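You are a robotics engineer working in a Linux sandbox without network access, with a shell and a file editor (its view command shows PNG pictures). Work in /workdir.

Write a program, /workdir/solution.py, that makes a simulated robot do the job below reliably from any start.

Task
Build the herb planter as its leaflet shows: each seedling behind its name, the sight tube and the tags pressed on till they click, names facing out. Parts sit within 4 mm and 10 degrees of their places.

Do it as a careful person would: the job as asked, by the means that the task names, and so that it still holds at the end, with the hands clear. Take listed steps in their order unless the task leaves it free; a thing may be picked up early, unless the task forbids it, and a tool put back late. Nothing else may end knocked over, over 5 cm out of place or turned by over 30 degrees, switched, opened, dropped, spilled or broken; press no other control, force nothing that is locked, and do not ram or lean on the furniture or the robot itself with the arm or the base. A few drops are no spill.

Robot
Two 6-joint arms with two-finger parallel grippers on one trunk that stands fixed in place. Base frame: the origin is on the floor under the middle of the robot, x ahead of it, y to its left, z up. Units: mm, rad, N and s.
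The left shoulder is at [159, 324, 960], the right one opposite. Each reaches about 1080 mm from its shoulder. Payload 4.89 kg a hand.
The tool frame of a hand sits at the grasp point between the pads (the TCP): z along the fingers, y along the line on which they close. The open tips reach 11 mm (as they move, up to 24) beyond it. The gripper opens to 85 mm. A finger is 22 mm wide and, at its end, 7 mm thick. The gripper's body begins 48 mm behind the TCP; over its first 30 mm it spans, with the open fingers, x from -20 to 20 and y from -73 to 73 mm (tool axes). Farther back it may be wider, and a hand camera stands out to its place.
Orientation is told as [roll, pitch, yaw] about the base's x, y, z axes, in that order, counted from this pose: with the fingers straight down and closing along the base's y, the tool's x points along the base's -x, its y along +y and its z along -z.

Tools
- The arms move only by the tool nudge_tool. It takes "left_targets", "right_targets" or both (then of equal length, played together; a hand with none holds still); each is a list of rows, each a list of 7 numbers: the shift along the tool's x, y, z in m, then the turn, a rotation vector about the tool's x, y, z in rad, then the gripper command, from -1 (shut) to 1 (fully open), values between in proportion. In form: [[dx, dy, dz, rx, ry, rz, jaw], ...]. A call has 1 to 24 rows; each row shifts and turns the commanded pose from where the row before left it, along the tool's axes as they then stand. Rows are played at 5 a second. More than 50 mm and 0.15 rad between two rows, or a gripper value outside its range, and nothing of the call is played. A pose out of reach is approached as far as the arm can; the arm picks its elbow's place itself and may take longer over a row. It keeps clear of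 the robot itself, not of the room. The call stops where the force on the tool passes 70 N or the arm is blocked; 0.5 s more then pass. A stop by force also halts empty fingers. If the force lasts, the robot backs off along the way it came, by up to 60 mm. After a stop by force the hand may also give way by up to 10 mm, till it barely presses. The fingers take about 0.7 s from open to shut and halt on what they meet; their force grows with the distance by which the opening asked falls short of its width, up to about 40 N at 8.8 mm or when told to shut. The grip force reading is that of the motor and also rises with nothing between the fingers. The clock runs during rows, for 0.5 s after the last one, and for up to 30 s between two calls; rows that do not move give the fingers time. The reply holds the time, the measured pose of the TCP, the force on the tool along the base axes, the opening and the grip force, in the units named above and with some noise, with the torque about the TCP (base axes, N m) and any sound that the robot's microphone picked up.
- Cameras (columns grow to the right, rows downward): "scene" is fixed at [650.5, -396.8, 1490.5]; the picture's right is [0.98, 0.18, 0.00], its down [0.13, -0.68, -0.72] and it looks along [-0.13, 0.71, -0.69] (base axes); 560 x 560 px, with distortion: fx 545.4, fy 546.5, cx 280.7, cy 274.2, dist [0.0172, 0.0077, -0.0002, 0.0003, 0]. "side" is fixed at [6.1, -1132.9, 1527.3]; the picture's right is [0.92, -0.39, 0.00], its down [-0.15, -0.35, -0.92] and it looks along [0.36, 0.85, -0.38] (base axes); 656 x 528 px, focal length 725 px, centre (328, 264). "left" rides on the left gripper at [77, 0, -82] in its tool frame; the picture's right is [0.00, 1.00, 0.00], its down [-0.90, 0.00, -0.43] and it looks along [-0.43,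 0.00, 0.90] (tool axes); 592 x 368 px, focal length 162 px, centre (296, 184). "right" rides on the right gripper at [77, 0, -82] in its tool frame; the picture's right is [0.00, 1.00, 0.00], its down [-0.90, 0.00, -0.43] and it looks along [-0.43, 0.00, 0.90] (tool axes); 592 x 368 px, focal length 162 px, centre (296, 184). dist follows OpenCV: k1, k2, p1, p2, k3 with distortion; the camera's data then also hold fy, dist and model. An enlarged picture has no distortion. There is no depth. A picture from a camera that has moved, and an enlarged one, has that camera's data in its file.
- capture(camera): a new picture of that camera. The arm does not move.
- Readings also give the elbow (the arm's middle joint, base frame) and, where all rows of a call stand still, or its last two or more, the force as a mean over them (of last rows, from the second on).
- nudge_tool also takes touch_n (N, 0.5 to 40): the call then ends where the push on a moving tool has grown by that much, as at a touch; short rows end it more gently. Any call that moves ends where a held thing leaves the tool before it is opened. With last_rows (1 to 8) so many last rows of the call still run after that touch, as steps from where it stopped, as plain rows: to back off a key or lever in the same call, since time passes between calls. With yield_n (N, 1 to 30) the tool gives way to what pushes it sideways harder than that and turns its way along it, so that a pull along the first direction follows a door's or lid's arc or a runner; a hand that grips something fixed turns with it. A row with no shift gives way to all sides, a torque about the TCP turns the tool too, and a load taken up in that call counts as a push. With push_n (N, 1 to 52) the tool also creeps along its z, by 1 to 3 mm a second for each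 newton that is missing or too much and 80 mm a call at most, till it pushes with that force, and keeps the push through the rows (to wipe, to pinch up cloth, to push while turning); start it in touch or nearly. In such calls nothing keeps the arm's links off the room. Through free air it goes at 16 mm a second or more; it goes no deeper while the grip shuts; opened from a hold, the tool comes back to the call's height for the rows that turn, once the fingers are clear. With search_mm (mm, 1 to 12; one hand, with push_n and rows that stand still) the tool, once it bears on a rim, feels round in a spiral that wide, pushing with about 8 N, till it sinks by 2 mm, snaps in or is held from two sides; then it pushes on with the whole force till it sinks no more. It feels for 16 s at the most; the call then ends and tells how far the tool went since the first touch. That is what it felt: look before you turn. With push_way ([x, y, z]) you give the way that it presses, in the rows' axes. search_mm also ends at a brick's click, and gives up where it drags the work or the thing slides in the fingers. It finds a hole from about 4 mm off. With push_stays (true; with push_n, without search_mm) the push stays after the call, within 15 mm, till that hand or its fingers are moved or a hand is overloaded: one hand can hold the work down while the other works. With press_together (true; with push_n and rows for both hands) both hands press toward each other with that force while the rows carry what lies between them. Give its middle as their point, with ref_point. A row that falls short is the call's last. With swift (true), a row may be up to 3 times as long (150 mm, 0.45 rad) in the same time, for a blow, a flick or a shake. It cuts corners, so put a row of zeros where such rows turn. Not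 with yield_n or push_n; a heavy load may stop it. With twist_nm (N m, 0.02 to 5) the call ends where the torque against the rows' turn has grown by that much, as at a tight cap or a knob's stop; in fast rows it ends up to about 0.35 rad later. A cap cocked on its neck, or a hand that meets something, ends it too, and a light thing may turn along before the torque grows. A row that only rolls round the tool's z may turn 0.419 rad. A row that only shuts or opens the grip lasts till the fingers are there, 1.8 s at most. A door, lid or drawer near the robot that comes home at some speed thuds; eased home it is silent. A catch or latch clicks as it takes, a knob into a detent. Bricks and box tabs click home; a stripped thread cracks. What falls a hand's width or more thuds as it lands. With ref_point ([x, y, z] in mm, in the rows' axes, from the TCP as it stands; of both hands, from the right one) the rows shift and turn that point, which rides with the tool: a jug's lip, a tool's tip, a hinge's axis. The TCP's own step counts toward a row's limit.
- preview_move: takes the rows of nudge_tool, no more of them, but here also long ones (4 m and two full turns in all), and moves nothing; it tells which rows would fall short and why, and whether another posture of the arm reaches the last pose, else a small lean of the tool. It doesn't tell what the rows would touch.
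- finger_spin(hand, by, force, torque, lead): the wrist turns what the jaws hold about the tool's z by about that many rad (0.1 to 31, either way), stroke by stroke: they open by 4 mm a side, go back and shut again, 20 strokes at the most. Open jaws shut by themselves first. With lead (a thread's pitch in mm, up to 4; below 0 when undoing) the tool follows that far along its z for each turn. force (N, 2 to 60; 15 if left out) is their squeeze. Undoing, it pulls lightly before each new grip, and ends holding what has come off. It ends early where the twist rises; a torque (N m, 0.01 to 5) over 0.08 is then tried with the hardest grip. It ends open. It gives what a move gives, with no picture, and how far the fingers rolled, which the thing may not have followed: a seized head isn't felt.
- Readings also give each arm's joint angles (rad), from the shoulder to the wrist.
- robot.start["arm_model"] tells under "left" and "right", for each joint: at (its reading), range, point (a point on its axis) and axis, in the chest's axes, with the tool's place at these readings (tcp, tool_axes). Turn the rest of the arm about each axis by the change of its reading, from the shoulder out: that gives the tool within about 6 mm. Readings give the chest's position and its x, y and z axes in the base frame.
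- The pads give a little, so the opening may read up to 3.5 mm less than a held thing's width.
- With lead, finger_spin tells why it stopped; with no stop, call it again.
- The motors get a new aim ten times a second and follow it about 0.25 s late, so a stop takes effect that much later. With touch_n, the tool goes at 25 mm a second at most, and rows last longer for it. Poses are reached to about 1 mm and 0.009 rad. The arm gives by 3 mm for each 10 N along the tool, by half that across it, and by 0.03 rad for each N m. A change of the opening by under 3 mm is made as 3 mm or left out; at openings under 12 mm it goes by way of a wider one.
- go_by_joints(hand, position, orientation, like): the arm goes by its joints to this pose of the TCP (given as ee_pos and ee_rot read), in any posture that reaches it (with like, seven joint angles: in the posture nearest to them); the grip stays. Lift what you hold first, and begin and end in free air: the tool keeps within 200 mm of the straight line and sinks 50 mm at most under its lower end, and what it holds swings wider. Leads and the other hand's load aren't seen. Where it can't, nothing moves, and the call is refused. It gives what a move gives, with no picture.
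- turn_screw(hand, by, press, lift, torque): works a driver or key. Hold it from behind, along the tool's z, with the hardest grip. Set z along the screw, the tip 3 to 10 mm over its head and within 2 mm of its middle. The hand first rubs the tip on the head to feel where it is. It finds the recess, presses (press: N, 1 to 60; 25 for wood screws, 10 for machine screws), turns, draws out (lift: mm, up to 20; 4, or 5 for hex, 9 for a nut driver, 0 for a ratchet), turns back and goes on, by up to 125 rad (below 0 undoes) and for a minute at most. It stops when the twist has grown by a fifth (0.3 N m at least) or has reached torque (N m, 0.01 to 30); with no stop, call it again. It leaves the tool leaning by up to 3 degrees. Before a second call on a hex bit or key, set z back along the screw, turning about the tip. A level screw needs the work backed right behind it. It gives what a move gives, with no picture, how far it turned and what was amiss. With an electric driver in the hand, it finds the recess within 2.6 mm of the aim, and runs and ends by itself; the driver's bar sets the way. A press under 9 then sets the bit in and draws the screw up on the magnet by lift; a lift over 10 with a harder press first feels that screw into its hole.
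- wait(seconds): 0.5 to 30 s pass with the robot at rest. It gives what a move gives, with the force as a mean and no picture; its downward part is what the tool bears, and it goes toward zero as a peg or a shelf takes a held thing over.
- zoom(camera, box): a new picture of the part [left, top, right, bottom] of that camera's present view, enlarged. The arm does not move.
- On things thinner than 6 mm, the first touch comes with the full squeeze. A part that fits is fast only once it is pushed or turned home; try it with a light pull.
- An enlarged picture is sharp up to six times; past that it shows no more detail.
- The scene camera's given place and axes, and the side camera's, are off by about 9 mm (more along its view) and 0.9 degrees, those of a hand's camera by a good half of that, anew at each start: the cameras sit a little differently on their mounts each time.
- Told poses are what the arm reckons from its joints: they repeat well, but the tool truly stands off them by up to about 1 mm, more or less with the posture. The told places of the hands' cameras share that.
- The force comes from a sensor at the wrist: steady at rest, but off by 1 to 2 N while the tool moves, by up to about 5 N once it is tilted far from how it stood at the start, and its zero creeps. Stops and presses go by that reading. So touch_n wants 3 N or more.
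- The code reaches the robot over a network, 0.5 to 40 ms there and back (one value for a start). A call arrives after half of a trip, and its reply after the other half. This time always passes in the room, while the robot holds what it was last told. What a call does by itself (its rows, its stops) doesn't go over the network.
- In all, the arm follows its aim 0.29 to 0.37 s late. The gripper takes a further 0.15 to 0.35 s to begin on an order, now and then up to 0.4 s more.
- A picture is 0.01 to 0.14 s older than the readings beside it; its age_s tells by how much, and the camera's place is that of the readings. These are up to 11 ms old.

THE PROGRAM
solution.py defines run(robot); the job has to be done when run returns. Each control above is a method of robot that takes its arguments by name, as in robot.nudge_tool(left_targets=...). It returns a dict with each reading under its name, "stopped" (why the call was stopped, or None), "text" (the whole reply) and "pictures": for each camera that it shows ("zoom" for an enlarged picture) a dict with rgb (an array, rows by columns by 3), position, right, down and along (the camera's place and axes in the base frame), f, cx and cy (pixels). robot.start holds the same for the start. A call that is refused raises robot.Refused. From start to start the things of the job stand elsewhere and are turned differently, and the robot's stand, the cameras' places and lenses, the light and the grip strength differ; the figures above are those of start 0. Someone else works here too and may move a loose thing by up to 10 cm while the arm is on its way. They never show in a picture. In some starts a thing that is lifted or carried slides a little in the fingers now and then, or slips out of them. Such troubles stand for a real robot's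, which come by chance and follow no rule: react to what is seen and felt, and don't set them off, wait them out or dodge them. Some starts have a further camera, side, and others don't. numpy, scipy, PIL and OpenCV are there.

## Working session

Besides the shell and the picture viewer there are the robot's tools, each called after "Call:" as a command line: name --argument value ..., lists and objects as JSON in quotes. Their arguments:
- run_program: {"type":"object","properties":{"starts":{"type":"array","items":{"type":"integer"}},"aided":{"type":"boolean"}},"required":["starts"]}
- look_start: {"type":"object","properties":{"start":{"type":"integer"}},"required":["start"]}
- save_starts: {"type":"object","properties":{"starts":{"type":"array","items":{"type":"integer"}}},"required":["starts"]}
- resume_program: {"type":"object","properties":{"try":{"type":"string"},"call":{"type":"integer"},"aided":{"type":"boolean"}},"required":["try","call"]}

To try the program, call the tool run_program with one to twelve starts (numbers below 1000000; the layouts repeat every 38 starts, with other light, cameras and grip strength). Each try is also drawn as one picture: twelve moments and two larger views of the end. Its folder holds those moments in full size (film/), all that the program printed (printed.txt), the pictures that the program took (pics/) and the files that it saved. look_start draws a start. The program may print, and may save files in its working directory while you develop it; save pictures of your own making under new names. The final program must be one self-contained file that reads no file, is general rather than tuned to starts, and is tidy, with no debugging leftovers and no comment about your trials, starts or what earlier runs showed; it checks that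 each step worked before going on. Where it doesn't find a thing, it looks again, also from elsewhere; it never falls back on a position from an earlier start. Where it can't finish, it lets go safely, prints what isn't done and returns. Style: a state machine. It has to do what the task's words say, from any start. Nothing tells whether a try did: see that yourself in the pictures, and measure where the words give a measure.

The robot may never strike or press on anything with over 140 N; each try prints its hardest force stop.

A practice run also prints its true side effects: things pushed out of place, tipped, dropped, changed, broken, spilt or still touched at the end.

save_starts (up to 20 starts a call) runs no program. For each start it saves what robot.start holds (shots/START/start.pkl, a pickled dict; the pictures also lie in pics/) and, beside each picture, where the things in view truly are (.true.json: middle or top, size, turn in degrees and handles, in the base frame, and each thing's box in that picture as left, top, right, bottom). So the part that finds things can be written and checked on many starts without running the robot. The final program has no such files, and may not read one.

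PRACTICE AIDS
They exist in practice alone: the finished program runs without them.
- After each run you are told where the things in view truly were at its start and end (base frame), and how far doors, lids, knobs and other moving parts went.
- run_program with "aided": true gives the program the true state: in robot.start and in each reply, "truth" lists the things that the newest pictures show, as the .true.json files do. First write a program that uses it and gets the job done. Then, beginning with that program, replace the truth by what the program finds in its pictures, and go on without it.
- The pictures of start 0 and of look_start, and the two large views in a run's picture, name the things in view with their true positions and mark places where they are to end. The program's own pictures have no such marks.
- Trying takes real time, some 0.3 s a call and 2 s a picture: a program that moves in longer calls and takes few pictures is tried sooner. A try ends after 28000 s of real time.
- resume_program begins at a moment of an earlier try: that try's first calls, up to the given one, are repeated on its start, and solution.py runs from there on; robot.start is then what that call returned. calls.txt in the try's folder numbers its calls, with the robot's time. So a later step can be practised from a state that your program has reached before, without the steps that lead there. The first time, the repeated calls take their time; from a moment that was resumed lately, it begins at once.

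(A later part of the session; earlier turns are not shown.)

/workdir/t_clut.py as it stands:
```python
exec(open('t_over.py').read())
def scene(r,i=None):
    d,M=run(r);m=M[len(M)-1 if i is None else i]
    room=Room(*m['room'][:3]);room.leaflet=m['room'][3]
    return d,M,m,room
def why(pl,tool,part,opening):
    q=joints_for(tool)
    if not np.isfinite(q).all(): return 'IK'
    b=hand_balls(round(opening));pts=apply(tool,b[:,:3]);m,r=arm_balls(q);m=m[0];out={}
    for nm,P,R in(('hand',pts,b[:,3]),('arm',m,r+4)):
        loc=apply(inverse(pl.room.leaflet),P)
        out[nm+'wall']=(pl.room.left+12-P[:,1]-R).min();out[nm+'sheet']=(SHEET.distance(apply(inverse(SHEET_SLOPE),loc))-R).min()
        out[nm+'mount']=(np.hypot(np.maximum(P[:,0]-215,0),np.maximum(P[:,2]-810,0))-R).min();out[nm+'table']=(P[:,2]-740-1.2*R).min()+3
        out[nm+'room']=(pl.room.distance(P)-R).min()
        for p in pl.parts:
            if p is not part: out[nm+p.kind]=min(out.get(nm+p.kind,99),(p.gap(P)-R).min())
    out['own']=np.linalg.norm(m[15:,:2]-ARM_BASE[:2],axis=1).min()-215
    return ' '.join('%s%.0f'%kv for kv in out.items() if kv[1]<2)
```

```bash
cd /workdir; cat src/f_plan.py
```

```text
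# ------------------------------------------------------------------ planning

FLOOR, POT_FOOT, DECK_FOOT, DECK_TOP = 7.8, 32.8, 58.0, 71.3     # heights in the planter


class Step:
    """One part to fit: its seat in the trough's frame, and the step whose part takes it, if the trough doesn't."""

    def __init__(self, kind, seat, entry, guide=None, catch=3.0):
        self.kind, self.seat, self.guide = kind, shift(*seat), guide
        self.lead = entry - seat[2]     # how far over the seat its foot must be to come in from the side
        self.catch = catch              # if it stops higher than this over the seat, it has missed the way in
        self.clicks = kind in TAGS + ("tube",)


def leaflet_steps():
    rod_top = FLOOR + 84.5
    wicks = [Step("wick", (x, 0, FLOOR), 25, catch=8) for x in STATIONS]
    deck = Step("deck", (0, 0, DECK_FOOT), rod_top)
    pots = [Step("pot", (x, 0, POT_FOOT), DECK_TOP, deck, 10) for x in STATIONS]
    seedlings = [Step(herb, (x, 0, POT_FOOT + 4), POT_FOOT + 49.7, pot, 12) for herb, x, pot in zip(HERBS, STATIONS, pots)]
    tags = [Step(tag, (x, SHELF_PEGS, 8), 20, catch=9) for tag, x in zip(TAGS, STATIONS)]
    return [*wicks, Step("float", (GAUGE, 0, FLOOR), 14), deck, Step("tube", (GAUGE, 0, DECK_TOP), rod_top, deck, 7),
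            *pots, *seedlings, *tags]


STEPS = leaflet_steps()


class Grip:
    """How the fingers take a kind of part."""

    def __init__(self, width, tips, turns=None, lean=26, lying_at=0, lying_width=None, length=None):
        self.width, self.tips = width, tips     # of the standing part; tips is their height on it
        self.turns = turns                      # of the closing line from the part's y; None for any
        self.lean = rad(lean)                   # the most that the hand may lean to fit the part
        self.lying_at = lying_at                # where along a lying part the tips go
        self.lying_width = lying_width or width
        self.length = length                    # if a lying part can be taken by its ends


GRIPS = {
    "wick": Grip(21.8, 13, lying_at=18, length=24.9),
    "float": Grip(6.6, 62, lying_at=18, lying_width=26),
    "deck": Grip(61.8, 7, turns=(0, np.pi), lean=1),
    "tube": Grip(26.4, 14, lean=18, lying_at=27, length=45.8),
    "pot": Grip(51.8, 41.5, lean=32, lying_at=44, length=49.7),
    **{herb: Grip(35.6, 47.5, lying_at=38) for herb in HERBS},
    **{tag: Grip(49, 21, turns=(np.pi / 2, -np.pi / 2), lean=32, lying_at=22) for tag in TAGS},
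}
LEANS = rad([0, 8, -8, 16, -16, 23, -23, 30, -30, 37, -37, 45, -45, 55, -55])
TILTS = rad([0, 12, 22, 30, 38, 45, 52, 58, 64])
RISES = np.array([0.0, 10, 25, 45, 75])
AMPLE = 8.0                 # more room than this makes no pose better


def standing_grasp(grip, turn, lean):
    """The tool's pose in the frame of a standing part."""
    pivot = grip.tips + 8 * np.cos(lean) + 11 * abs(np.sin(lean))
    return shift(z=pivot) @ spin(z=turn) @ TOOL_DOWN @ spin(y=lean) @ shift(z=8 - tip_reach(grip.width))


def lying_grasp(grip, pose, level, quarter, tilt, side):
    """The tool's pose in the frame of a lying part, and the width between the fingers.

    The hand leans back toward the part's top end, or so many quarter turns from there, with the camera on
    its upper side or, where side is -1, on its lower one."""
    width, along = (grip.length, grip.length / 2) if quarter % 2 else (grip.lying_width, grip.lying_at)
    corner = 11 * min(1, tilt / rad(25))
    spot = apply(pose, (0, 0, along))
    spot[2] = max(level + 1.3, spot[2] - 11) + (11 - corner) * np.sin(tilt)
    turned = spin(z=heading(side * pose[:3, 2]) + quarter * np.pi / 2) @ TOOL_DOWN @ spin(y=side * tilt)
    return inverse(pose) @ shift(*spot) @ turned @ shift(corner * side, 0, -tip_reach(width)), width


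def raised(poses, heights):
    """Each pose at each height above itself, as an array of poses by heights."""
    lifted = np.repeat(np.reshape(poses, (-1, 1, 4, 4)), len(heights), 1)
    lifted[..., 2, 3] += heights
    return lifted


class Move:
    """How one part is picked up and where it is put; a move that isn't final only sets it down better."""

    def __init__(self, part, grasp, width, lean):
        self.part, self.grasp, self.width, self.lean = part, grasp, width, lean
        self.merit, self.final = -np.inf, False
        self.opening = self.origin = self.goal = None


class Planner:
    def __init__(self, room, parts):
        self.room, self.parts = room, parts

    def gaps(self, points, radii, skip=None):
        """The least distance of each row of balls from the room and the parts."""
        flat, reach = points.reshape(-1, 3), np.tile(radii, len(points))
        gaps = np.minimum(self.room.distance(flat) - reach, 25)
        for part in self.parts:
            near = np.abs(flat - part.middle).max(1) - reach < part.shape.extent + 25
            if part is not skip and near.any():
                gaps[near] = np.minimum(gaps[near], part.gap(flat[near]) - reach[near])
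        gaps[flat[:, 2] - 1.2 * reach < self.room.level + 0.3] = -5
        return gaps.reshape(len(points), -1).min(1)

    def clearance(self, tools, opening, part=None, held=None):
        """How much room the arm has at each tool pose; a part with a pose in the hand counts as carried."""
        joints = joints_for(tools)
        result = np.full(len(joints), -99.0)
        good = np.isfinite(joints[:, 0])
        if good.any():
            balls = hand_balls(round(opening))
            if held is not None:
                skin = apply(held, part.shape.skin)
                balls = np.vstack([balls, np.c_[skin, np.zeros(len(skin))]])
            poses = np.reshape(tools, (-1, 4, 4))[good]
            points = balls[:, :3] @ poses[:, :3, :3].transpose(0, 2, 1) + poses[:, None, :3, 3]
            middles, radii = arm_balls(joints[good])
            own = np.linalg.norm(middles[:, 15:, :2] - ARM_BASE[:2], axis=2).min(1) - 215
            result[good] = np.min([self.gaps(points, balls[:, 3], part), self.gaps(middles, radii + 4, part), own], 0)
        return result.reshape(np.shape(tools)[:-2])

    def room_to_land(self, tools, part, width, opening):
        """The clearance for coming straight down to each tool pose and working the fingers there."""
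        result = self.clearance(tools, width, part)
        good = result > 0
        if good.any():
            above = self.clearance(raised(tools[good], RISES), opening, part).min(1)
            result[good] = np.minimum(result[good], above)
        return np.minimum(result, AMPLE)

    def picks(self, part, roll):
        """The best way to pick a part up for each kind of hold, the best first."""
        grip = GRIPS[part.kind]
        if part.upright:
            holds = [[Move(part, standing_grasp(grip, turn, lean), grip.width, abs(lean)) for turn in turns]
                     for lean in (LEANS if grip.lean > 0.1 else LEANS[:1])
                     for turns in ([[turn] for turn in grip.turns] if grip.turns else [np.arange(24) * np.pi / 12])]
        else:
            holds = [[Move(part, *lying_grasp(grip, part.pose, self.room.level, quarter, tilt, side), tilt / 4)]
                     for quarter in range(0, 4, 1 if grip.length else 2) for tilt in TILTS for side in (1, -1)]
        for width in {hold[0].width for hold in holds}:
            moves = [move for hold in holds for move in hold if move.width == width]
            for spare, cost in ((22, 0.0), (13, 1.5), (7, 4.0)):
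                tools = np.array([part.pose @ move.grasp for move in moves])
                opening = min(width + spare, FULL_OPENING)
                gaps = self.room_to_land(tools, part, width, opening)
                for move, gap, twist in zip(moves, gaps, joints_for(tools)[:, 5] - roll):
                    merit = gap - cost - 9 * move.lean - 0.5 * abs(twist)
                    if gap > 0.5 and merit > move.merit:
                        move.merit, move.opening = merit, opening
                moves = [move for move, gap in zip(moves, gaps) if -10 < gap < AMPLE]
                if not moves:
                    break
        best = [max(hold, key=lambda move: move.merit) for hold in holds]
        return sorted((move for move in best if move.opening), key=lambda move: -move.merit)

    def free_spots(self, part):
        """Open places on the table, the roomiest first."""
        xs, ys = self.room.front + np.arange(80, 300, 15), self.room.left - np.arange(170, 560, 15)
        spots = np.array([(x, y, self.room.level + 10) for x in xs if x > 440 for y in ys])
        room = np.min([other.distance(spots) for other in self.parts if other is not part], 0)
        merits = np.minimum(room, 90) - 0.03 * np.linalg.norm(spots - part.middle, axis=1)
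        kept = []
        for index in np.argsort(-merits):
            spot = spots[index, :2]
            if room[index] > part.shape.solid[:, :2].max() + 15 and all(np.hypot(*spot - s) > 60 for s in kept):
                kept.append(spot)
        return kept[:4]

    def staging(self, part, upright):
        """Poses on free spots from which the part can be taken further, and the room there is for that."""
        grip = GRIPS[part.kind]
        if not upright:
            rest = shift(*-part.middle[:2]) @ part.pose
            grasp, width = lying_grasp(grip, part.pose, self.room.level, 0, rad(52), 1)
        else:
            rest, width = shift(z=self.room.level), grip.width
            grasp = standing_grasp(grip, *((-np.pi / 2, rad(23)) if part.kind in TAGS else (0, 0)))
        poses = np.array([shift(*spot) @ spin(z=turn) @ rest for spot in self.free_spots(part)
                          for turn in np.arange(12) * np.pi / 6]).reshape(-1, 4, 4)
        room = self.room_to_land(poses @ grasp, part, width, width + 13) if len(poses) else np.zeros(0)
        if upright and part.shape.round:
            room = np.repeat(room.reshape(-1, 12).max(1), 12)
        return poses[room > 1], room[room > 1] - AMPLE

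    def best_goal(self, move, goals, merits=0.0):
        """Which of some goals suits a move's hold best, as (merit, goal)."""
        tools = goals @ move.grasp
        room = self.room_to_land(tools, move.part, move.width, move.width + 6)
        merits = np.where(room > 0.3, merits + room - 0.8 * np.nan_to_num(np.abs(joints_for(tools)[:, 5])), -np.inf)
        return merits.max(), goals[merits.argmax()]

    def move(self, part, seat, roll):
        """The move that brings a part to its seat, if it has one, or else to a free spot; or None."""
        picks = self.picks(part, roll)
        for stage in ("seat", "upright", "lying")[seat is None:]:
            if stage == "seat":
                choices = [move for move in picks if part.upright and move.lean < GRIPS[part.kind].lean]
            else:
                goals, merits = self.staging(part, stage == "upright")
                choices = [move for move in picks if len(goals) and (goals[0] @ move.grasp)[2, 2] < -0.3]
            best, best_merit = None, -np.inf
            for move in choices:
                if move.merit + AMPLE < best_merit + 1:
                    break
                if stage == "seat":
                    turns = np.arange(12) * np.pi / 6 - heading(move.grasp[:3, 1]) if part.shape.round else [0]
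                    goals, merits = np.array([seat @ spin(z=turn) for turn in turns]), 0.0
                merit, move.goal = self.best_goal(move, goals, merits)
                if move.merit + merit > best_merit:
                    best, best_merit = move, move.merit + merit
            if best:
                best.final = stage == "seat"
                return best
        return None

    def make_room(self, part, seat, roll, loose):
        """A move that takes away a loose part which is in another's way; or None."""
        for other in sorted(loose, key=lambda other: np.linalg.norm(other.middle - part.middle))[1:4]:
            if Planner(self.room, [p for p in self.parts if p is not other]).move(part, seat, roll):
                move = self.move(other, None, roll)
                if move:
                    return move
        return None

    def route(self, start, goal, opening, part=None, held=None):
        """Tool poses, a row apart, that lead from one pose to another clear of everything; or None."""
        below = hand_balls(round(opening))[:, :3]
        if held is not None:
            below = np.vstack([below, apply(held, part.shape.skin)])
        skip = part if held is not None else None
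        ends = joints_for([start, goal])
        if not np.isfinite(ends).all():
            return None

        def ways():
            if np.linalg.norm((goal - start)[:2, 3]) < 30:
                yield arm_frames(swing_between(*ends))[0]
            for by_hub, height in ((False, 118), (False, 155), (True, 155), (True, 220)):
                tops = [shift(z=max(0, self.room.level + height - apply(end, below)[:, 2].min())) @ end
                        for end in (start, goal)]
                stops = list(joints_for(tops))
                if by_hub:
                    hub = shift(self.room.front + 190, self.room.left - 330, self.room.level + height + 70)
                    middle = joints_for(hub @ TOOL_DOWN)[0]
                    stops[1:1] = [np.r_[middle[:5], stop[5]] for stop in stops]
                if np.isfinite(stops).all():
                    swings = [arm_frames(swing_between(a, b))[0] for a, b in zip(stops, stops[1:])]
                    yield np.concatenate([line_between(start, tops[0], 30), *swings, line_between(tops[1], goal, 30)])

        needed = min(12, self.clearance(np.array([start, goal]), opening, skip, held).min() - 1)
        best = (min(needed, 0), None)
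        for poses in ways():
            between = [line_between(a, b, 20)[0] for a, b in zip(poses, poses[1:])]
            gap = self.clearance(np.array([*poses, *between]), opening, skip, held).min()
            if gap >= needed:
                return list(poses)
            if gap > best[0]:
                best = (gap, list(poses))
        return best[1]
```

```bash
cd /workdir; cat src/g_job.py
```

```text
# ------------------------------------------------------------------- the job

TABLE_HEIGHT = 740.0
PARKED = shift(350, -450, 1150) @ TOOL_DOWN
OVERVIEWS = [shift(480, 300, 1150), shift(560, 220, 1200), shift(420, 160, 1220)]
WIDE_BOX = [127, 0, 465, 210]       # the part of the hand's picture that lies clear of the fingers
HOVER = 75.0
MOST_SETBACKS = 3


class Setback(Exception):
    """A step didn't go as it should."""


class Job:
    """The state machine. Each state is a method that returns the next one."""

    def __init__(self, robot):
        self.robot, self.arm, self.camera = robot, Arm(robot), Camera()
        self.room = self.planner = self.trough = None
        self.parts = []         # every part whose place is known
        self.seated = {}        # the part in the planter for each step done
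        self.move = None        # the move under way
        self.held = None        # the pose of its part in the tool's frame
        self.setbacks = 0

    def run(self):
        state = self.park
        while state:
            try:
                state = state()
            except (Setback, self.robot.Refused) as reason:
                self.report(f"setback in {state.__name__}: {reason}")
                self.setbacks += 1
                state = self.recover if self.setbacks <= MOST_SETBACKS else self.give_up

    def report(self, text):
        print(f"{self.arm.reading['time']:.0f} s: {text}")

    # --- what is known

    @property
    def todo(self):
        return [step for step in STEPS if step not in self.seated]

    @property
    def step(self):
        return self.todo[0]

    @property
    def planter(self):
        return [self.trough, *self.seated.values()]

    @property
    def loose(self):
        return [part for part in self.parts if part not in self.planter]

    @property
    def missing(self):
        return {kind: count - sum(part.kind == kind for part in self.parts) for kind, count in KIT.items()}

    def planter_moved(self, measured, before):
        """Carries the rest of the planter along with one of its parts."""
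        for part in self.planter:
            if part is not measured:
                part.pose = measured.pose @ inverse(before) @ part.pose

    # --- looking and moving

    def picture(self, box=None):
        self.arm.rest()
        if box is None:
            return View(self.robot.capture(camera="left")["pictures"]["left"], self.camera, self.arm.width)
        return View(self.robot.zoom(camera="left", box=box)["pictures"]["zoom"], self.camera, self.arm.width)

    def close_up(self, points, margin):
        """An enlarged picture of some points and so many mm round them."""
        local = apply(inverse(self.arm.tool() @ CAMERA_IN_TOOL @ self.camera.mount), np.atleast_2d(points))
        scale = CAMERA_FOCUS / np.maximum(local[:, 2:], 20)
        pixels = local[:, :2] * scale + CAMERA_SIZE / 2
        low, high = (np.clip(edge, 0, CAMERA_SIZE) for edge in
                     ((pixels - margin * scale).min(0), (pixels + margin * scale).max(0)))
        half = CAMERA_SIZE / 2 * np.clip(((high - low) / CAMERA_SIZE).max(), 0.18, 0.95)
        middle = np.clip((low + high) / 2, half, CAMERA_SIZE - half)
        return self.picture([int(round(value)) for value in (*(middle - half), *(middle + half))])

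    def travel(self, goal):
        """Goes to a tool pose along a clear way."""
        part = self.move.part if self.held is not None else None
        poses = self.planner.route(self.arm.tool(), goal, self.arm.opening or self.arm.width, part, self.held)
        if poses is None:
            raise Setback("no clear way")
        stopped = self.arm.play(poses)
        if stopped:
            raise Setback(stopped)
        self.arm.settle(goal)

    def lower(self, goal, force, step=4.0):
        """Goes straight to a pose unless it touches something; tells whether it did."""
        return self.arm.line(goal, step, touch_n=force) is not None

    def rise(self, height, step=15.0):
        self.arm.line(shift(z=height) @ self.arm.tool(), step)

    def view_from(self, x, y, height, yaw=0.0, tilt=0.0):
        """A picture from a place over the table, or from as near it as the arm can safely get."""
        spots = np.linspace((x, y), (self.room.front + 200, self.room.left - 380), 20)
        poses = np.array([shift(*spot, self.room.level + height) @ spin(z=yaw) @ TOOL_DOWN @ spin(y=tilt) for spot in spots])
        self.travel(poses[np.argmax(self.planner.clearance(poses, self.arm.opening) > 12)])
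        return self.picture(WIDE_BOX)

    def sweep(self, yaw=0.0):
        """Pictures that cover the kit's part of the table."""
        spots = [(205, 200), (205, 410), (205, 620), (385, 620), (385, 410), (385, 200)]
        return [self.view_from(self.room.front + x, self.room.left - y, 250, yaw) for x, y in spots]

    # --- states: getting to know the place

    def park(self):
        if self.arm.line(PARKED, 45, "right"):
            raise Setback("the right arm can't get out of the way")
        return self.find_table

    def find_table(self):
        for pose in OVERVIEWS:
            self.arm.line(pose @ TOOL_DOWN, 45)
            self.overview = self.picture()
            self.room = find_table(self.overview, TABLE_HEIGHT)
            if self.room:
                self.planner = Planner(self.room, self.parts)
                return self.survey
        raise Setback("the table isn't in sight")

    def survey(self):
        views = self.sweep(0.25 * (self.setbacks % 3 - 1) if self.setbacks else 0.0)
        trough, deck = (find_board(views, self.room, kind) for kind in ("trough", "deck"))
        if not (trough and deck):
            raise Setback("the trough or the deck isn't in sight")
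        x, y = (trough.middle + deck.middle)[:2] / 2
        y = min(y, self.room.left - 290)
        around = [self.view_from(x, y, 175, yaw) for yaw in (2.2, 0.75, -0.75, -2.2)]
        around.append(self.view_from(x - 20, y, 190, 0, -0.5))
        level, share = calibrate(around + views, self.camera, [trough, deck], self.room.level)
        room = find_table(self.overview, level)
        if share < 0.45 or not room or not find_leaflet([self.overview, *views], room):
            raise Setback("the pictures don't agree")
        self.room = self.planner.room = room
        self.trough = trough
        self.parts[:] = filter(None, [trough, find_board(views, room, "deck")])
        self.parts += find_parts(views, room, self.missing, self.parts)
        self.report(f"found {len(self.parts)} parts")
        return self.search if any(self.missing.values()) else self.choose

    def search(self):
        """Looks the table over again for the parts that aren't where they were."""
        self.arm.grip(FULL_OPENING)
        for yaw in (0.0, 0.6, -0.6):
            views = self.sweep(yaw)
            self.find_planter(views)
            self.parts[:] = self.planter + [part for part in self.loose if track(views, part, self.parts, 4, 4)]
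            if self.missing["deck"]:
                self.parts += filter(None, [find_board(views, self.room, "deck")])
            self.parts += find_parts(views, self.room, self.missing, self.parts)
            if any(part.kind == self.step.kind for part in self.loose):
                return self.choose
        raise Setback(f"no {self.step.kind} in sight")

    def find_planter(self, views):
        before = self.trough.pose
        if not track(views, self.trough, self.planter, 8, 3):
            turns = [turn_about(self.trough, before, 0, 0, 0, rad(a)) for a in range(-30, 31, 3)]
            self.trough.pose = search(views, self.trough.shape, turns, grid(120, 5), 5.0)[1]
            self.planter_moved(self.trough, before)
            before = self.trough.pose
            if not track(views, self.trough, self.planter, 8, 3):
                raise Setback("the planter isn't in sight")
        self.planter_moved(self.trough, before)

    # --- states: one move

    def plan(self, parts):
        """The best move for one of some parts; if need be one that makes room, or goes low beside the other kit."""
        seat, roll = self.trough.pose @ self.step.seat, self.arm.joints[5]
        for self.room.headroom in (78.0, 30.0):
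            moves = [self.planner.move(part, seat, roll) for part in parts]
            if not any(moves):
                moves = [self.planner.make_room(part, seat, roll, self.loose) for part in parts]
            if any(moves):
                return max(filter(None, moves), key=lambda move: move.merit + 20 * move.final)
        raise Setback(f"no way to take the {self.step.kind}")

    def choose(self):
        if not self.todo:
            return self.inspect
        parts = [part for part in self.loose if part.kind == self.step.kind]
        if not parts:
            return self.search
        self.move = self.plan(parts)
        return self.approach

    def approach(self):
        """Hovers over the part and makes sure that it lies as planned."""
        part = self.move.part
        self.arm.opening = self.move.opening
        self.travel(shift(z=HOVER) @ part.pose @ self.move.grasp)
        before = part.pose
        view = self.close_up(apply(part.pose, part.shape.solid), 22)
        if not track([view], part, self.parts):
            self.parts.remove(part)
            raise Setback(f"the {part.kind} isn't where it was")
        if self.faces_away(view, part) or np.abs(apply(part.pose, part.shape.solid) - apply(before, part.shape.solid)).max() > 4:
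            return self.choose
        return self.grasp

    def faces_away(self, view, part):
        """Turns a standing tag's frame round if its name is on the other face than was thought."""
        if part.kind in TAGS and part.upright:
            face, print_share = lettering(view, part)
            if print_share is not None and (print_share > 0.04) != (face < 0):
                part.pose = part.pose @ spin(z=np.pi)
                return True
        return False

    def grasp(self):
        arm, move, part = self.arm, self.move, self.move.part
        grasp = part.pose @ move.grasp
        if self.lower(shift(z=3) @ grasp, 5, 8):
            raise Setback("the fingers met something on their way down")
        if not track([self.close_up(apply(part.pose, part.shape.solid), 10)], part, self.parts, 3, 4):
            raise Setback(f"the {part.kind} isn't between the fingers")
        move.origin = part.pose
        arm.settle(part.pose @ move.grasp)
        arm.grip(self.squeeze)
        if abs(arm.width - move.width) > 5:
            raise Setback(f"the fingers closed to {arm.width:.0f} mm")
        held = inverse(arm.tool()) @ part.pose
        self.held = shift(y=-apply(held, part.shape.middle)[1]) @ held
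        self.rise(HOVER)
        if not self.check_hold():
            raise Setback(f"the {part.kind} didn't come along")
        return self.carry

    @property
    def squeeze(self):
        """The opening to ask for: felt must keep its hole round."""
        return self.move.width - 2.5 if self.move.part.kind == "wick" else 0.0

    def check_hold(self):
        """Looks how the part sits in the fingers; tells whether it was seen there."""
        part = self.move.part
        if abs(self.arm.width - self.move.width) > 5:
            raise Setback(f"the {part.kind} slipped out")
        view = self.close_up(apply(self.arm.tool() @ self.held, part.shape.solid), 12)
        held = in_hand(view, part, self.held, self.parts)
        self.held = self.held if held is None else held
        part.pose = self.arm.tool() @ self.held
        return held is not None

    def tool_for(self, goal):
        """The tool's pose that puts the held part at a goal."""
        if self.move.part.shape.round and goal[2, 2] > 0.9:
            goal = goal @ spin(z=heading(self.move.grasp[:3, 1]) - heading(inverse(self.held)[:3, 1]))
        return goal @ inverse(self.held)

    def carry(self):
        """Brings the part over its goal; the deck stays to one side, where it doesn't hide the trough."""
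        move = self.move
        hover = shift(z=28 + self.step.lead * move.final) @ self.tool_for(move.goal)
        if move.final and move.part.kind == "deck":
            across = self.trough.pose[:3, 1]
            hover = shift(*-75 * np.sign(across[0]) * across) @ hover
        self.travel(hover)
        if not self.check_hold():
            raise Setback(f"the {move.part.kind} isn't seen in the fingers")
        return self.aim if move.final else self.set_down

    def set_down(self):
        move = self.move
        goal = self.tool_for(move.goal)
        if not self.lower(shift(z=-10) @ goal, 3, 3):
            raise Setback("the table wasn't felt")
        self.let_go()
        move.part.pose = move.goal
        return self.choose

    def let_go(self):
        """Opens the fingers as far as there is room, and lifts them off."""
        move, tool = self.move, self.arm.tool()[None]
        openings = [min(move.width + spare, FULL_OPENING) for spare in (24, 14, 9)]
        roomy = [opening for opening in openings if self.planner.room_to_land(tool, move.part, opening, opening)[0] > 1.5]
        self.arm.grip(roomy[0] if roomy else move.width + 6)
        self.held = None
        self.rise(HOVER)

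    def aim(self):
        """Measures the part that takes this one, from close above it."""
        move, step = self.move, self.step
        guide = self.seated.get(step.guide, self.trough)
        before = guide.pose
        entry = apply(self.trough.pose @ step.seat, (0, 0, step.lead))
        view = self.close_up(*((apply(before, guide.shape.solid), 8) if step.kind == "deck" else (entry, 60)))
        if not track([view], guide, self.parts, 6, 2):
            raise Setback("the planter isn't where it was")
        self.planter_moved(guide, before)
        move.goal = guide.pose @ inverse(before) @ move.goal
        return self.insert

    @property
    def proud(self):
        """How far the held part's foot stands over its seat."""
        return (self.arm.tool() @ self.held)[2, 3] - self.move.goal[2, 3]

    def press(self, force, **options):
        """Presses straight down; tells whether a click was heard."""
        tool = self.arm.tool()
        self.arm.play([tool] * 4, push_n=force, push_way=(-UP @ tool[:3, :3]).tolist(), **options)
        return self.arm.clicked

    def insert(self):
        arm, step = self.arm, self.step
        goal = self.tool_for(self.move.goal)
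        arm.line(shift(z=step.lead + 5) @ goal, 10)
        arm.settle(shift(z=step.lead + 5) @ goal)
        self.lower(shift(z=-5) @ goal, 4, 2.5)
        clicked = arm.clicked
        if self.proud > step.catch:
            clicked = self.press(30 if step.clicks else 10, search_mm=3)
        if step.clicks and not clicked and self.proud < step.catch:
            clicked = self.press(34)
        if self.proud > step.catch or (step.clicks and not clicked):
            self.rise(step.lead + 28 - self.proud, 8)
            raise Setback(f"the {step.kind} didn't go home")
        return self.release

    def sits(self, view, step, part):
        """Whether a picture shows a part in its seat."""
        if part.kind in HERBS:
            pot = self.seated[step.guide]
            found = Part("pot", pot.pose)
            if not track([view], found, [other for other in self.parts if other is not pot], 4):
                return False
            return plug_shows(view, Part(part.kind, found.pose @ inverse(pot.pose) @ part.pose),
                              [other for other in self.parts if other is not part])
        found = Part(part.kind, part.pose)
        return track([view], found, [other for other in self.parts if other is not part], 3, 3, 3) \
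            and np.abs(found.pose - part.pose)[:3, 3].max() < 3.5

    def release(self):
        move, part = self.move, self.move.part
        self.let_go()
        part.pose = move.goal
        view = self.close_up(apply(part.pose, np.vstack([piece.vertices for piece in part.shape.pieces])), 22)
        if not self.sits(view, self.step, part):
            self.parts.remove(part)
            raise Setback(f"the {part.kind} isn't seen in its place")
        self.seated[self.step] = part
        self.report(f"the {part.kind} is in place")
        self.setbacks = 0
        return self.choose

    # --- states: setbacks and the end

    def recover(self):
        if self.trough is None:
            return self.survey if self.room else self.find_table
        if self.held is not None:
            self.arm.grip(0)
            if self.arm.width > 3:
                self.arm.grip(self.squeeze)
                if self.setbacks % 3 == 0 or self.move.part.score < SEEN:
                    self.move.goal, self.move.final = self.move.origin, False
                    self.travel(shift(z=35) @ self.tool_for(self.move.goal))
                    return self.set_down
                return self.carry
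            self.parts.remove(self.move.part)
            self.held = None
        self.arm.grip(self.move.opening if self.move else FULL_OPENING)
        self.rise(max(0, self.room.level + 160 - self.arm.tool()[2, 3]))
        return self.search

    def inspect(self):
        return self.finish

    def finish(self):
        self.rise(80)
        self.report("the planter is built")

    def give_up(self):
        self.report("not done: " + ", ".join(step.kind for step in self.todo))


def run(robot):
    Job(robot).run()
```

```bash
cd /workdir; cat dev.py truth.py show.py t_world.py lg.sh
```

```text
import pickle, time, traceback
LOG=None
def P(*a): print(*a,file=LOG,flush=True)
class Spy:
    """records everything that the robot returns"""
    def __init__(s,robot): s.r=robot;s.start=robot.start;s.Refused=robot.Refused;s.truth=[];s.n=0;s.pics=0;s.job=None;s.meta=[]
    def __getattr__(s,name):
        f=getattr(s.r,name)
        def call(**kw):
            r=f(**kw);s.n+=1
            if name in('capture','zoom'):
                s.truth=r.get('truth') or [];p=list(r['pictures'].values())[-1] if name=='capture' else r['pictures']['zoom'];j=s.job
                cv2.imwrite('p%03d.png'%s.pics,p['rgb'][...,::-1])
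                s.meta.append(dict(pic={k:v for k,v in p.items() if k!='rgb'},width=j.arm.width,truth=s.truth,call=s.n,state=j.now,mount=j.camera.mount,white=j.camera.white,
                    parts=[(q.kind,q.pose) for q in j.parts],held=j.held,tool=j.arm.tool(),room=j.room and (j.room.front,j.room.left,j.room.level,j.room.leaflet),
                    part=j.parts.index(j.move.part) if j.move and j.move.part in j.parts else None,seated={STEPS.index(k):j.parts.index(q) for k,q in j.seated.items()}))
                s.pics+=1
            elif name=='nudge_tool':
                ex=[l for l in r['text'].split('\n') if l.startswith(('heard','the left','the right'))]
                if r['stopped'] or ex or 'push_n' in kw:
                    st=(r['stopped'] or '').replace('the force on the tool changed by as much as was asked','TOUCH').split(': ',1)[-1].split('; the comm')[0]
                    j=s.job;z=''
                    if j.held is not None and j.move.goal is not None:
                        T=shift(*r['left_ee_pos']);T[:3,:3]=Rotation.from_euler('xyz',r['left_ee_rot']).as_matrix()
                        z='off %s'%((T@TOOL_DOWN@j.held)[:3,3]-j.move.goal[:3,3]).round(1)
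                    P('     #%d'%s.n,{k:v for k,v in kw.items() if k in('touch_n','push_n','search_mm')},st,ex,z,'F',r['left_contact_force'],'w',r['left_opening'])
            return r
        return call
def err(spy,part):
    c=[true_part(t) for t in spy.truth if kind_of(t['name'])==part.kind]
    if not c: return 'no truth'
    q=min(c,key=lambda q:np.linalg.norm(q.middle-part.middle));s='err %s'%(part.middle-q.middle).round(1)
    if not part.shape.round or not part.upright: s+=' a%.1f'%np.degrees(angle_between(part.pose[:3,0 if part.upright else 2],q.pose[:3,0 if part.upright else 2]))
    return s
_track,_in_hand,_lettering=track,in_hand,lettering
def track(views,part,others,*a,**k):
    b=part.middle;ok=_track(views,part,others,*a,**k)
    if len(views)==1 or not ok: P('     p%d track'%(SPY.pics-1),part.kind,'%.2f'%part.score,'moved',(part.middle-b).round(1),err(SPY,part))
    return ok
def in_hand(view,part,held,others):
    h=_in_hand(view,part,held,others)
    if h is None: P('     p%d in_hand NONE %.2f'%(SPY.pics-1,part.score),err(SPY,Part(part.kind,view.tool@held)))
    else: P('     p%d in_hand %.2f d'%(SPY.pics-1,part.score),(apply(h,part.shape.middle)-apply(held,part.shape.middle)).round(1),np.degrees(rotation_vector(h@inverse(held))).round(1),'y%.1f w%.1f'%(apply(h,part.shape.middle)[1],view.opening),err(SPY,Part(part.kind,view.tool@h)))
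    return h
def lettering(view,tag):
    r=_lettering(view,tag);P('     lettering',r);return r
class DevJob(Job):
    now='start'
    def report(s,text): P('** %.0f s'%s.arm.reading['time'],text)
    def plan(s,parts):
        m=Job.plan(s,parts);G=m.part.pose@m.grasp;D=m.goal@m.grasp
        P('  plan #%d'%SPY.n,m.part.kind,m.part.middle[:2].round(),'final' if m.final else 'stage','tilt %.0f>%.0f open %.0f merit %.1f'%(np.degrees(np.arccos(min(1,-G[2,2]))),np.degrees(np.arccos(min(1,-D[2,2]))),m.opening,m.merit));return m
def _wrap(name):
    f=getattr(Job,name)
    def g(s,*a):
        s.now=name;r=f(s,*a)
        if name=='survey':
            P('  room',s.room.front,s.room.left,'%.1f'%s.room.level,s.room.leaflet[:2,3].round(1),'%.1f'%np.degrees(heading(s.room.leaflet[:3,0])),'mount',s.camera.mount[:3,3].round(1),(100*rotation_vector(s.camera.mount)).round(2),'missing',[k for k,v in s.missing.items() if v])
        return r
    g.__name__=name;setattr(DevJob,name,g)
SNAP={}
def _choose(s):
    SNAP[SPY.n]=dict(parts=[(q.kind,q.pose) for q in s.parts],room=(s.room.front,s.room.left,s.room.level,s.room.leaflet),mount=s.camera.mount,white=s.camera.white,
        seated={STEPS.index(k):s.parts.index(q) for k,q in s.seated.items()},opening=s.arm.opening)
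    return Job.choose(s)
_choose.__name__='choose';DevJob.choose=_choose
def _park(s):
    import os
    if s.arm.reading['time']<1: return Job.park(s)
    d,n=open('/workdir/resume.txt').read().split();m=pickle.load(open('/workdir/runs/%s/snap.pkl'%d,'rb'))[int(n)];SPY.n=int(n)
    s.room=Room(*m['room'][:3]);s.room.leaflet=m['room'][3];s.parts[:]=[Part(*p) for p in m['parts']];s.trough=s.parts[0];s.planner=Planner(s.room,s.parts)
    s.camera.mount,s.camera.white,s.arm.opening=m['mount'],m['white'],m['opening'];s.seated={STEPS[k]:s.parts[i] for k,i in m['seated'].items()}
    return s.choose
_park.__name__='park';DevJob.park=_park
_plug=plug_shows
def plug_shows(view,p,others):
    ok=_plug(view,p,others);P('     plug %.2f'%p.score,foliage([view],p).round(2),err(SPY,p));return ok
for _n in 'survey search approach grasp carry aim insert set_down release recover finish'.split(): _wrap(_n)
def run(robot):
    global LOG,SPY
    LOG=open('log.txt','w');SPY=Spy(robot);job=SPY.job=DevJob(SPY);t0=time.time()
    try: job.run()
    except Exception: P(traceback.format_exc());print('CRASH')
    pickle.dump(SNAP,open('snap.pkl','wb'));pickle.dump(SPY.meta,open('meta.pkl','wb'))
    print('done',len(job.seated),'real %.0f cpu %.0f'%(time.time()-t0,time.process_time()))
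def kind_of(n):
    for k in ('trough','deck','wick','float','tube','pot','basil','coriander','chive'):
        if k in n: return k
    for k in ('purple','green','yellow'):
        if k in n and 'tag' in n: return k+' tag'
def true_part(t):
    k=kind_of(t['name'])
    if k is None: return None
    c=np.array(t['centre'],float);R=spin(z=rad(t['yaw']));m=SHAPES[k].middle
    if k=='trough': return Part(k,shift(*c)@R@shift(0,16.5,-32))
    if t['tilt']>45:
        if k in TAGS: return Part(k,shift(*c)@R@spin(x=rad(t['tilt']))@shift(z=-17))
        return Part(k,shift(*c)@R@spin(y=rad(t['tilt']))@shift(*-m))
    if k in TAGS or k=='deck' or True:
        h={'basil':51,'coriander':51,'chive':51,'float':42.5,'wick':12.5,'pot':25,'tube':23,'deck':11.1}.get(k,17)
        return Part(k,shift(c[0],c[1],c[2]-h)@R)
# python3 show.py RUN i j k ... [cols=3] [scale=1] [raw]: pictures with the known parts drawn
import glob,pickle,sys
for f in sorted(glob.glob('src/[a-g]_*.py')): exec(open(f).read())
exec(open('truth.py').read())
from mont import mont
def load(d):
    return pickle.load(open(d+'/meta.pkl','rb'))
def view_of(d,M,i,cam=None):
    m=M[i]
    if cam is None: cam=Camera();cam.mount=m['mount'];cam.white=m['white']
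    return View({**m['pic'],'rgb':cv2.imread(d+'/p%03d.png'%i)[...,::-1]},cam,m['width'])
def parts_of(m):
    ps=[Part(k,T) for k,T in m['parts']]
    if m['held'] is not None and m['part'] is not None: ps[m['part']].pose=m['tool']@m['held']
    return ps
def draw(view,parts,text='',sp=1.5):
    im=np.ascontiguousarray(view.rgb[...,::-1].astype(np.uint8))
    for p in parts:
        if apply(inverse(view.pose),p.middle)[2]<20: continue
        for pts,n,c in outlines(view,p.shape,p.pose,sp,True,[q for q in parts if q is not p]):
            px=view.project(apply(p.pose,pts))[0]
            for u in px[view.shows(px)]: im[int(round(u[1])),int(round(u[0]))]=(255,0,255)
    cv2.putText(im,text,(4,16),0,.55,(255,255,0),1)
    return im
if __name__=='__main__':
    d=glob.glob('runs/'+sys.argv[1]+'*')[0] if not sys.argv[1].count('_') else 'runs/'+sys.argv[1].replace('_','_start');M=load(d);o=dict(a.split('=') for a in sys.argv[2:] if '=' in a)
    ims=[]
    for i in [int(a) for a in sys.argv[2:] if a.isdigit()]:
        ps=parts_of(M[i])
        if 'raw' in sys.argv: ps=[]
        ims.append(draw(view_of(d,M,i),ps,'%d %s'%(i,M[i]['state'])))
    mont(ims,'v/a.png',int(o.get('cols',3)),float(o.get('scale',1)))
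import json,os
exec(open('t_clut.py').read())
def things(n):
    T={}
    for f in glob.glob('shots/%d/pics/*.true.json'%n):
        for t in json.load(open(f))['things']: T[(t['name'],tuple(np.round(t['centre'])))]=t
    return list(T.values())
def rooms():
    R=pickle.load(open('rooms.pkl','rb')) if os.path.exists('rooms.pkl') else {}
    if not R:
        exec(open('t_plan.py').read().split('if __name__')[0],globals())
        for n in range(38):
            S=pickle.load(open('shots/%d/start.pkl'%n,'rb'));V=[View(S['pictures'][c],Camera(),85) for c in('left','right')]
            r=find_table(V[0],740.);find_table(V[1],740.)
            if r:
                f,l=round((r.front-343)/50)*50+343,round((r.left-634)/50)*50+634;ok=find_leaflet(V,r)
                R[n]=(f,l,r.leaflet[0,3]+f-r.front,r.leaflet[1,3]+l-r.left,'est' if ok else 'guess')
        for d in glob.glob('runs/007_start*'):
            r,_=world(d);R[int(d.split('start')[1])]=(r.front,r.left,*r.leaflet[:2,3],'007')
    for d in sorted([f for f in glob.glob('runs/0*_start*/log.txt') if f>'runs/014']):
        for l in open(d):
            if l.startswith('  room'):
                w=l.replace('[',' ').replace(']',' ').split();n=int(d.split('start')[1].split('/')[0])%38
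                R[n]=(float(w[1]),float(w[2]),float(w[4]),float(w[5]),rad(float(w[6])));break
    pickle.dump(R,open('rooms.pkl','wb'));return R
def layout(n,R):
    f,l,x,y,a=R[n];room=Room(f,l,740.);room.leaflet=shift(x,y,740)@spin(z=0 if isinstance(a,str) else a)
    parts=[true_part(t) for t in things(n) if kind_of(t['name'])]
    for p in parts: p.pose=shift(z=740-apply(p.pose,p.shape.solid)[:,2].min())@p.pose
    return room,parts
if __name__=='__main__':
  R=rooms()
  for n in range(38):
    room,parts=layout(n,R);pl=Planner(room,parts);s=''
    for p in parts:
        a=p.middle[0]-room.leaflet[0,3]
        if a>-20 and p.kind!='trough': s+=' | %s behind %.0f side %.0f wall %.0f'%(p.kind,a,abs(p.middle[1]-room.leaflet[1,3])-210,room.left+16-p.middle[1])+('' if Planner(room,[q for q in parts if q.kind=='trough']).picks(p,0) else ' NONE')
    if s: print(n,R[n][4],s)
sed -e 's/\["left joints allow[^"]*"[, ]*//; s/the commanded pose now lies on the row.s line, as far along as the tool got//; s/stopped in row \([0-9]*\) (left hand): /r\1 /; s/the force on the tool changed by as much as was asked;/TOUCH/; s/| None |//; s/the commanded pose is now the measured one//; s/the left tool went since the first touch/went/' "$@"
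```

```bash
cd /workdir; ls runs | tr '\n' ' '; echo; for d in runs/014_start*; do echo "== $d"; grep -a '^\*\*' $d/log.txt | grep -av 'is in place' | cut -c1-150 | head -8; done
```

```text
002_start1 004_start4 005_start4 006_start4 007_start0 007_start1 007_start10 007_start14 007_start15 007_start18 007_start21 007_start23 007_start27 007_start31 007_start5 007_start7 008_start1 009_start1 009_start15 010_start7 011_start31 011_start7 012_start2 012_start3 012_start31 012_start7 013_start0 013_start1 013_start31 013_start4 013_start6 013_start7 013_start8 013_start9 014_start1 014_start13 014_start17 014_start19 014_start26 014_start31 014_start32 014_start33 014_start34 014_start35 014_start6 014_start7 015_start35 016_start35 017_start35 
== runs/014_start1
** 89 s found 16 parts
** 470 s setback in grasp: the pot isn't between the fingers
** 908 s setback in carry: no clear way
** 911 s setback in carry: no clear way
** 914 s setback in carry: no clear way
** 916 s setback in recover: no clear way
** 916 s not done: purple tag, green tag, yellow tag
== runs/014_start13
** 90 s found 16 parts
** 1008 s setback in carry: the yellow tag isn't seen in the fingers
** 1058 s setback in carry: the yellow tag isn't seen in the fingers
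** 1107 s setback in carry: the yellow tag isn't seen in the fingers
** 1157 s setback in carry: the yellow tag isn't seen in the fingers
** 1157 s not done: yellow tag
== runs/014_start17
** 84 s found 16 parts
** 921 s the planter is built
== runs/014_start19
** 88 s found 16 parts
** 135 s setback in grasp: the fingers closed to 29 mm
** 232 s setback in insert: the wick didn't go home
** 242 s setback in carry: the wick isn't seen in the fingers
** 353 s setback in release: the wick isn't seen in its place
** 353 s not done: wick, wick, wick, float, deck, tube, pot, pot, pot, basil, coriander, chive, purple tag, green tag, yellow tag
== runs/014_start26
** 88 s found 16 parts
** 1000 s the planter is built
== runs/014_start31
** 86 s found 16 parts
** 914 s the planter is built
== runs/014_start32
** 90 s found 16 parts
** 207 s setback in choose: no way to take the wick
** 254 s setback in choose: no way to take the wick
** 309 s setback in choose: no way to take the wick
** 363 s setback in choose: no way to take the wick
** 363 s not done: wick, float, deck, tube, pot, pot, pot, basil, coriander, chive, purple tag, green tag, yellow tag
== runs/014_start33
** 84 s found 16 parts
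** 507 s setback in choose: no way to take the pot
** 552 s setback in choose: no way to take the pot
** 602 s setback in choose: no way to take the pot
** 652 s setback in choose: no way to take the pot
** 652 s not done: pot, basil, coriander, chive, purple tag, green tag, yellow tag
== runs/014_start34
** 86 s found 16 parts
** 128 s setback in grasp: the wick isn't between the fingers
** 581 s setback in choose: no way to take the pot
** 626 s setback in choose: no way to take the pot
** 676 s setback in choose: no way to take the pot
** 725 s setback in choose: no way to take the pot
** 725 s not done: pot, basil, coriander, chive, purple tag, green tag, yellow tag
== runs/014_start35
** 86 s found 16 parts
** 298 s setback in grasp: the deck isn't between the fingers
** 611 s setback in choose: no way to take the pot
** 657 s setback in choose: no way to take the pot
** 708 s setback in choose: no way to take the pot
** 758 s setback in choose: no way to take the pot
** 758 s not done: pot, basil, coriander, chive, purple tag, green tag, yellow tag
== runs/014_start6
** 86 s found 16 parts
** 224 s setback in carry: stopped in row 16 (left hand): the held thing left the tool; the commanded pose is now the measured one
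** 594 s setback in carry: stopped in row 6 (left hand): the held thing left the tool; the commanded pose is now the measured one
** 844 s setback in approach: no clear way
** 848 s setback in search: no clear way
** 853 s setback in search: no clear way
** 857 s setback in search: no clear way
** 857 s not done: green tag, yellow tag
== runs/014_start7
** 88 s found 16 parts
** 678 s setback in grasp: the purple tag isn't between the fingers
** 751 s setback in grasp: the purple tag isn't between the fingers
** 823 s setback in grasp: the purple tag isn't between the fingers
** 895 s setback in grasp: the purple tag isn't between the fingers
** 895 s not done: purple tag, green tag, yellow tag
```

```bash
cd /workdir; sed -n 1,75p runs/014_start31/log.txt | cut -c1-190; cat t_over.py t_clut.py | head -70
```

```text
** 86 s found 16 parts
  room 443.0 584.0 741.2 [855.5 282.4] -0.3 mount [-1.1  0.8  3.4] [ 0.86 -0.22 -0.38] missing []
  plan #68 wick [813. 396.] final tilt 0>0 open 44 merit 8.0
     p12 track wick 0.93 moved [0.5 0.  0. ] err [ 0.3 -0.1  0.7]
     p13 track wick 0.95 moved [ 0.1 -0.3  0. ] err [ 0.4 -0.5  0.7]
     p14 in_hand 0.94 d [-1.6 -0.   0.3] [ 0.  -0.1 -0. ] y-0.0 w20.0 err [ 1.3 -0.2 -0.5]
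     p15 in_hand 0.94 d [-0. -0.  0.] [ 0.  -0.1  0. ] y-0.1 w20.0 err [ 1.5 -0.5 -0.3]
     p16 track trough 0.88 moved [ 0.3  0.  -0. ] err [-0.3 -0.2  1.2] a0.1
     #97 {'touch_n': 4} the held thing left the tool [] off [-0.1  0.4 -3. ] F [-0.1, -0.3, 1.2] w 20.0
     p17 track wick 0.93 moved [-0.9  0.3 -0.6] err [-0.8  0.   0.9]
** 158 s the wick is in place
  plan #101 wick [822. 328.] final tilt 0>0 open 44 merit 8.0
     p18 track wick 0.97 moved [ 0.4 -0.2 -0. ] err [-0.4 -0.5  0.7]
     p19 track wick 0.96 moved [0.3 0.1 0. ] err [-0.1 -0.4  0.7]
     p20 in_hand 0.93 d [-0.8  0.5  0.1] [-0.  -0.1 -0. ] y0.5 w18.8 err [ 1.1  0.  -0.2]
     p21 in_hand 0.93 d [-0.  -0.8  0.1] [ 0. -0.  0.] y-0.3 w18.8 err [ 0.5 -0.7 -0.3]
     p22 track trough 0.86 moved [ 0.1  0.1 -0. ] err [ 0.8 -0.1  1.2] a0.3
     #130 {'touch_n': 4} TOUCH [] off [ 0.6  0.2 -1.2] F [-0.5, -0.5, 1.0] w 18.8
     p23 track wick 0.93 moved [-0.9  0.3 -0.3] err [-0.5  0.1  1.2]
** 199 s the wick is in place
  plan #134 wick [606. 423.] final tilt 8>8 open 44 merit 6.7
     p24 track wick 0.98 moved [ 0.4 -0.   0. ] err [-0.1 -0.7  0.7]
     p25 track wick 1.00 moved [0.2 0.1 0. ] err [ 0.1 -0.7  0.7]
     #147 {} the held thing left the tool []  F [0.1, -0.3, 0.2] w 19.6
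     p26 in_hand 0.99 d [-1.5 -0.1  1.1] [ 0.  -0.1  0. ] y-0.1 w19.6 err [ 1.7 -0.2 -1.2]
     p27 in_hand 0.97 d [-0.  0. -0.] [ 0.  -0.1 -0. ] y-0.0 w19.6 err [ 1.9 -0.3 -0.7]
     p28 track trough 0.91 moved [-0.3 -0.2 -0. ] err [ 0.4 -0.4  1.2] a0.0
     #163 {'touch_n': 4} TOUCH [] off [ 0.6  0.  -3.5] F [-0.1, -0.3, 0.0] w 19.6
     p29 track wick 0.94 moved [-0.  -0.  -0.6] err [-0.1 -0.4  0.9]
** 242 s the wick is in place
  plan #167 float [478. 296.] final tilt 0>0 open 29 merit 7.9
     p30 track float 0.79 moved [0.5 0.2 0. ] err [ 0.7 -0.6  0.7]
     p31 track float 0.72 moved [ 0.1  0.  -0. ] err [ 0.7 -0.6  0.7]
     p32 in_hand 0.64 d [-0.1 -0.1 -0.9] [ 0.  -0.2  0. ] y-0.1 w6.8 err [ 0.4 -0.4  0.8]
     p33 in_hand 0.95 d [-0.   0.  -0.2] [-0. -0. -0.] y-0.1 w6.8 err [-0.1 -0.1  1.2]
     p34 track trough 0.81 moved [0.3 0.2 0. ] err [ 0.8 -0.2  1.2] a0.2
     #196 {'touch_n': 4} TOUCH [] off [ 0.3 -0.3  0.4] F [0.1, -0.1, 0.8] w 6.8
     p35 track float 0.74 moved [-0.6 -0.1  0.1] err [-0.1 -0.3  1.5]
** 283 s the float is in place
  plan #200 deck [619. 245.] final tilt 0>0 open 84 merit 7.3
     p36 track deck 0.70 moved [-0.1  0.4 -0. ] err [-0.1 -0.   1.3] a0.0
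     p37 track deck 0.84 moved [ 0.1  0.2 -0. ] err [-0.   0.2  1.3] a0.0
     p38 in_hand 0.83 d [-0.1 -0.2 -0.7] [ 0. -0.  0.] y-0.2 w62.0 err [0.5 0.2 0.8] a0.0
     p39 in_hand 0.85 d [-0.  -0.1 -0.1] [0. 0. 0.] y-0.2 w62.0 err [ 0.2 -0.3  0.1] a0.0
     p40 track trough 0.97 moved [-0.3  0.4  0. ] err [0.4 0.2 1.2] a0.1
     #229 {'touch_n': 4} TOUCH [] off [0.3 0.1 0.8] F [0.6, -0.3, -0.4] w 62.0
     p41 track deck 0.91 moved [-0.4 -0.4  0. ] err [-0.5 -0.2  1.3] a0.1
** 332 s the deck is in place
  plan #233 tube [654. 473.] final tilt 16>16 open 48 merit 5.5
     p42 track tube 0.83 moved [ 0.3  0.  -0. ] err [-0.1 -0.3  1.2]
     p43 track tube 0.88 moved [-0.1  0.4 -0. ] err [-0.3  0.1  1.2]
     p44 in_hand 0.86 d [-0.8  0.5  0.1] [-0.  -0.1  0. ] y0.5 w24.0 err [-0.1  1.   0.6]
     p45 in_hand 0.95 d [ 0.  -0.1 -0. ] [-0. -0.  0.] y0.4 w24.0 err [ 1.4 -0.5  0.4]
     p46 track deck 0.96 moved [-0.3 -0.4  0. ] err [-0.3 -0.2  1.3] a0.1
     #262 {'touch_n': 4} TOUCH [] off [ 0.7 -0.4  2.1] F [-0.1, -0.7, 1.5] w 24.0
     #263 {'push_n': 34}  ['heard: snap'] off [1.4 0.1 0.8] F [-6.0, 2.4, 30.7] w 24.0
     p47 track tube 0.86 moved [ 0.2 -0.4  0.1] err [-0.  -0.6  0.6]
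** 378 s the tube is in place
  plan #267 pot [499. 463.] final tilt 16>16 open 74 merit 5.4
     p48 track pot 0.97 moved [ 0.1 -0.1 -0. ] err [-0.  -0.7  1.2]
     p49 track pot 0.93 moved [0.7 0.5 0. ] err [ 0.7 -0.2  1.2]
     p50 in_hand 0.87 d [-0.4 -0.1 -1. ] [ 0.  -0.3 -0. ] y-0.1 w51.2 err [0.6 0.1 0.7]
     p51 in_hand 0.88 d [-0.1 -0.   0.2] [ 0.  -0.3 -0. ] y-0.2 w51.2 err [1.  0.1 1.1]
     p52 track deck 0.89 moved [ 0.2 -0.4 -0. ] err [-0.2 -0.6  1.3] a0.1
     #296 {'touch_n': 4} TOUCH [] off [0.8 0.4 1.4] F [0.2, -1.1, 1.3] w 51.2
     p53 track pot 0.93 moved [-0.   0.1  0.1] err [-0.1 -0.5  1. ]
** 426 s the pot is in place
  plan #300 pot [726. 478.] final tilt 23>23 open 74 merit 4.1
     p54 track pot 0.94 moved [ 0.1  0.1 -0. ] err [0.3 0.  1.2]
     p55 track pot 0.93 moved [0.7 0.8 0. ] err [1.1 0.8 1.2]
     p56 in_hand 0.91 d [-0.6 -0.  -0.9] [ 0.  -0.5 -0. ] y-0.0 w50.8 err [0.5 0.2 0.4]
     p57 in_hand 0.90 d [0.  0.1 0.1] [-0.  -0.1  0. ] y0.0 w50.8 err [ 1.2 -1.2  0.6]
     p58 track deck 0.94 moved [-0.4 -0.4 -0. ] err [-0.6 -1.   1.3] a0.1
     #329 {'touch_n': 4} TOUCH [] off [ 1.5 -0.6  1.1] F [-0.1, -0.3, 1.3] w 50.8
     p59 track pot 0.87 moved [ 0.4 -0.4  0.2] err [-0.2 -0.4  1.2]
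exec(open('show.py').read().split("if __name__")[0])
def big(view,parts,box=None,k=2,cols=((255,0,255),(0,255,255),(255,255,0)),others=()):
    im=cv2.resize(np.ascontiguousarray((255*(view.rgb[...,::-1]/255)**0.6).astype(np.uint8)),None,fx=k,fy=k,interpolation=cv2.INTER_CUBIC)
    for p,c in zip(parts,cols):
        for pts,n,_ in outlines(view,p.shape,p.pose,1.2,True,others):
            px=view.project(apply(p.pose,pts))[0]
            for u in px[view.shows(px)]: cv2.circle(im,(int(round((u[0]+.5)*k-.5)),int(round((u[1]+.5)*k-.5))),1,c,-1)
    if box: im=im[box[1]*k:box[3]*k,box[0]*k:box[2]*k]
    return im
def run(r):
    d='runs/'+r.replace('_','_start');return d,load(d)
exec(open('t_over.py').read())
def scene(r,i=None):
    d,M=run(r);m=M[len(M)-1 if i is None else i]
    room=Room(*m['room'][:3]);room.leaflet=m['room'][3]
    return d,M,m,room
def why(pl,tool,part,opening):
    q=joints_for(tool)
    if not np.isfinite(q).all(): return 'IK'
    b=hand_balls(round(opening));pts=apply(tool,b[:,:3]);m,r=arm_balls(q);m=m[0];out={}
    for nm,P,R in(('hand',pts,b[:,3]),('arm',m,r+4)):
        loc=apply(inverse(pl.room.leaflet),P)
        out[nm+'wall']=(pl.room.left+12-P[:,1]-R).min();out[nm+'sheet']=(SHEET.distance(apply(inverse(SHEET_SLOPE),loc))-R).min()
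        out[nm+'mount']=(np.hypot(np.maximum(P[:,0]-215,0),np.maximum(P[:,2]-810,0))-R).min();out[nm+'table']=(P[:,2]-740-1.2*R).min()+3
        out[nm+'room']=(pl.room.distance(P)-R).min()
        for p in pl.parts:
            if p is not part: out[nm+p.kind]=min(out.get(nm+p.kind,99),(p.gap(P)-R).min())
    out['own']=np.linalg.norm(m[15:,:2]-ARM_BASE[:2],axis=1).min()-215
    return ' '.join('%s%.0f'%kv for kv in out.items() if kv[1]<2)
```

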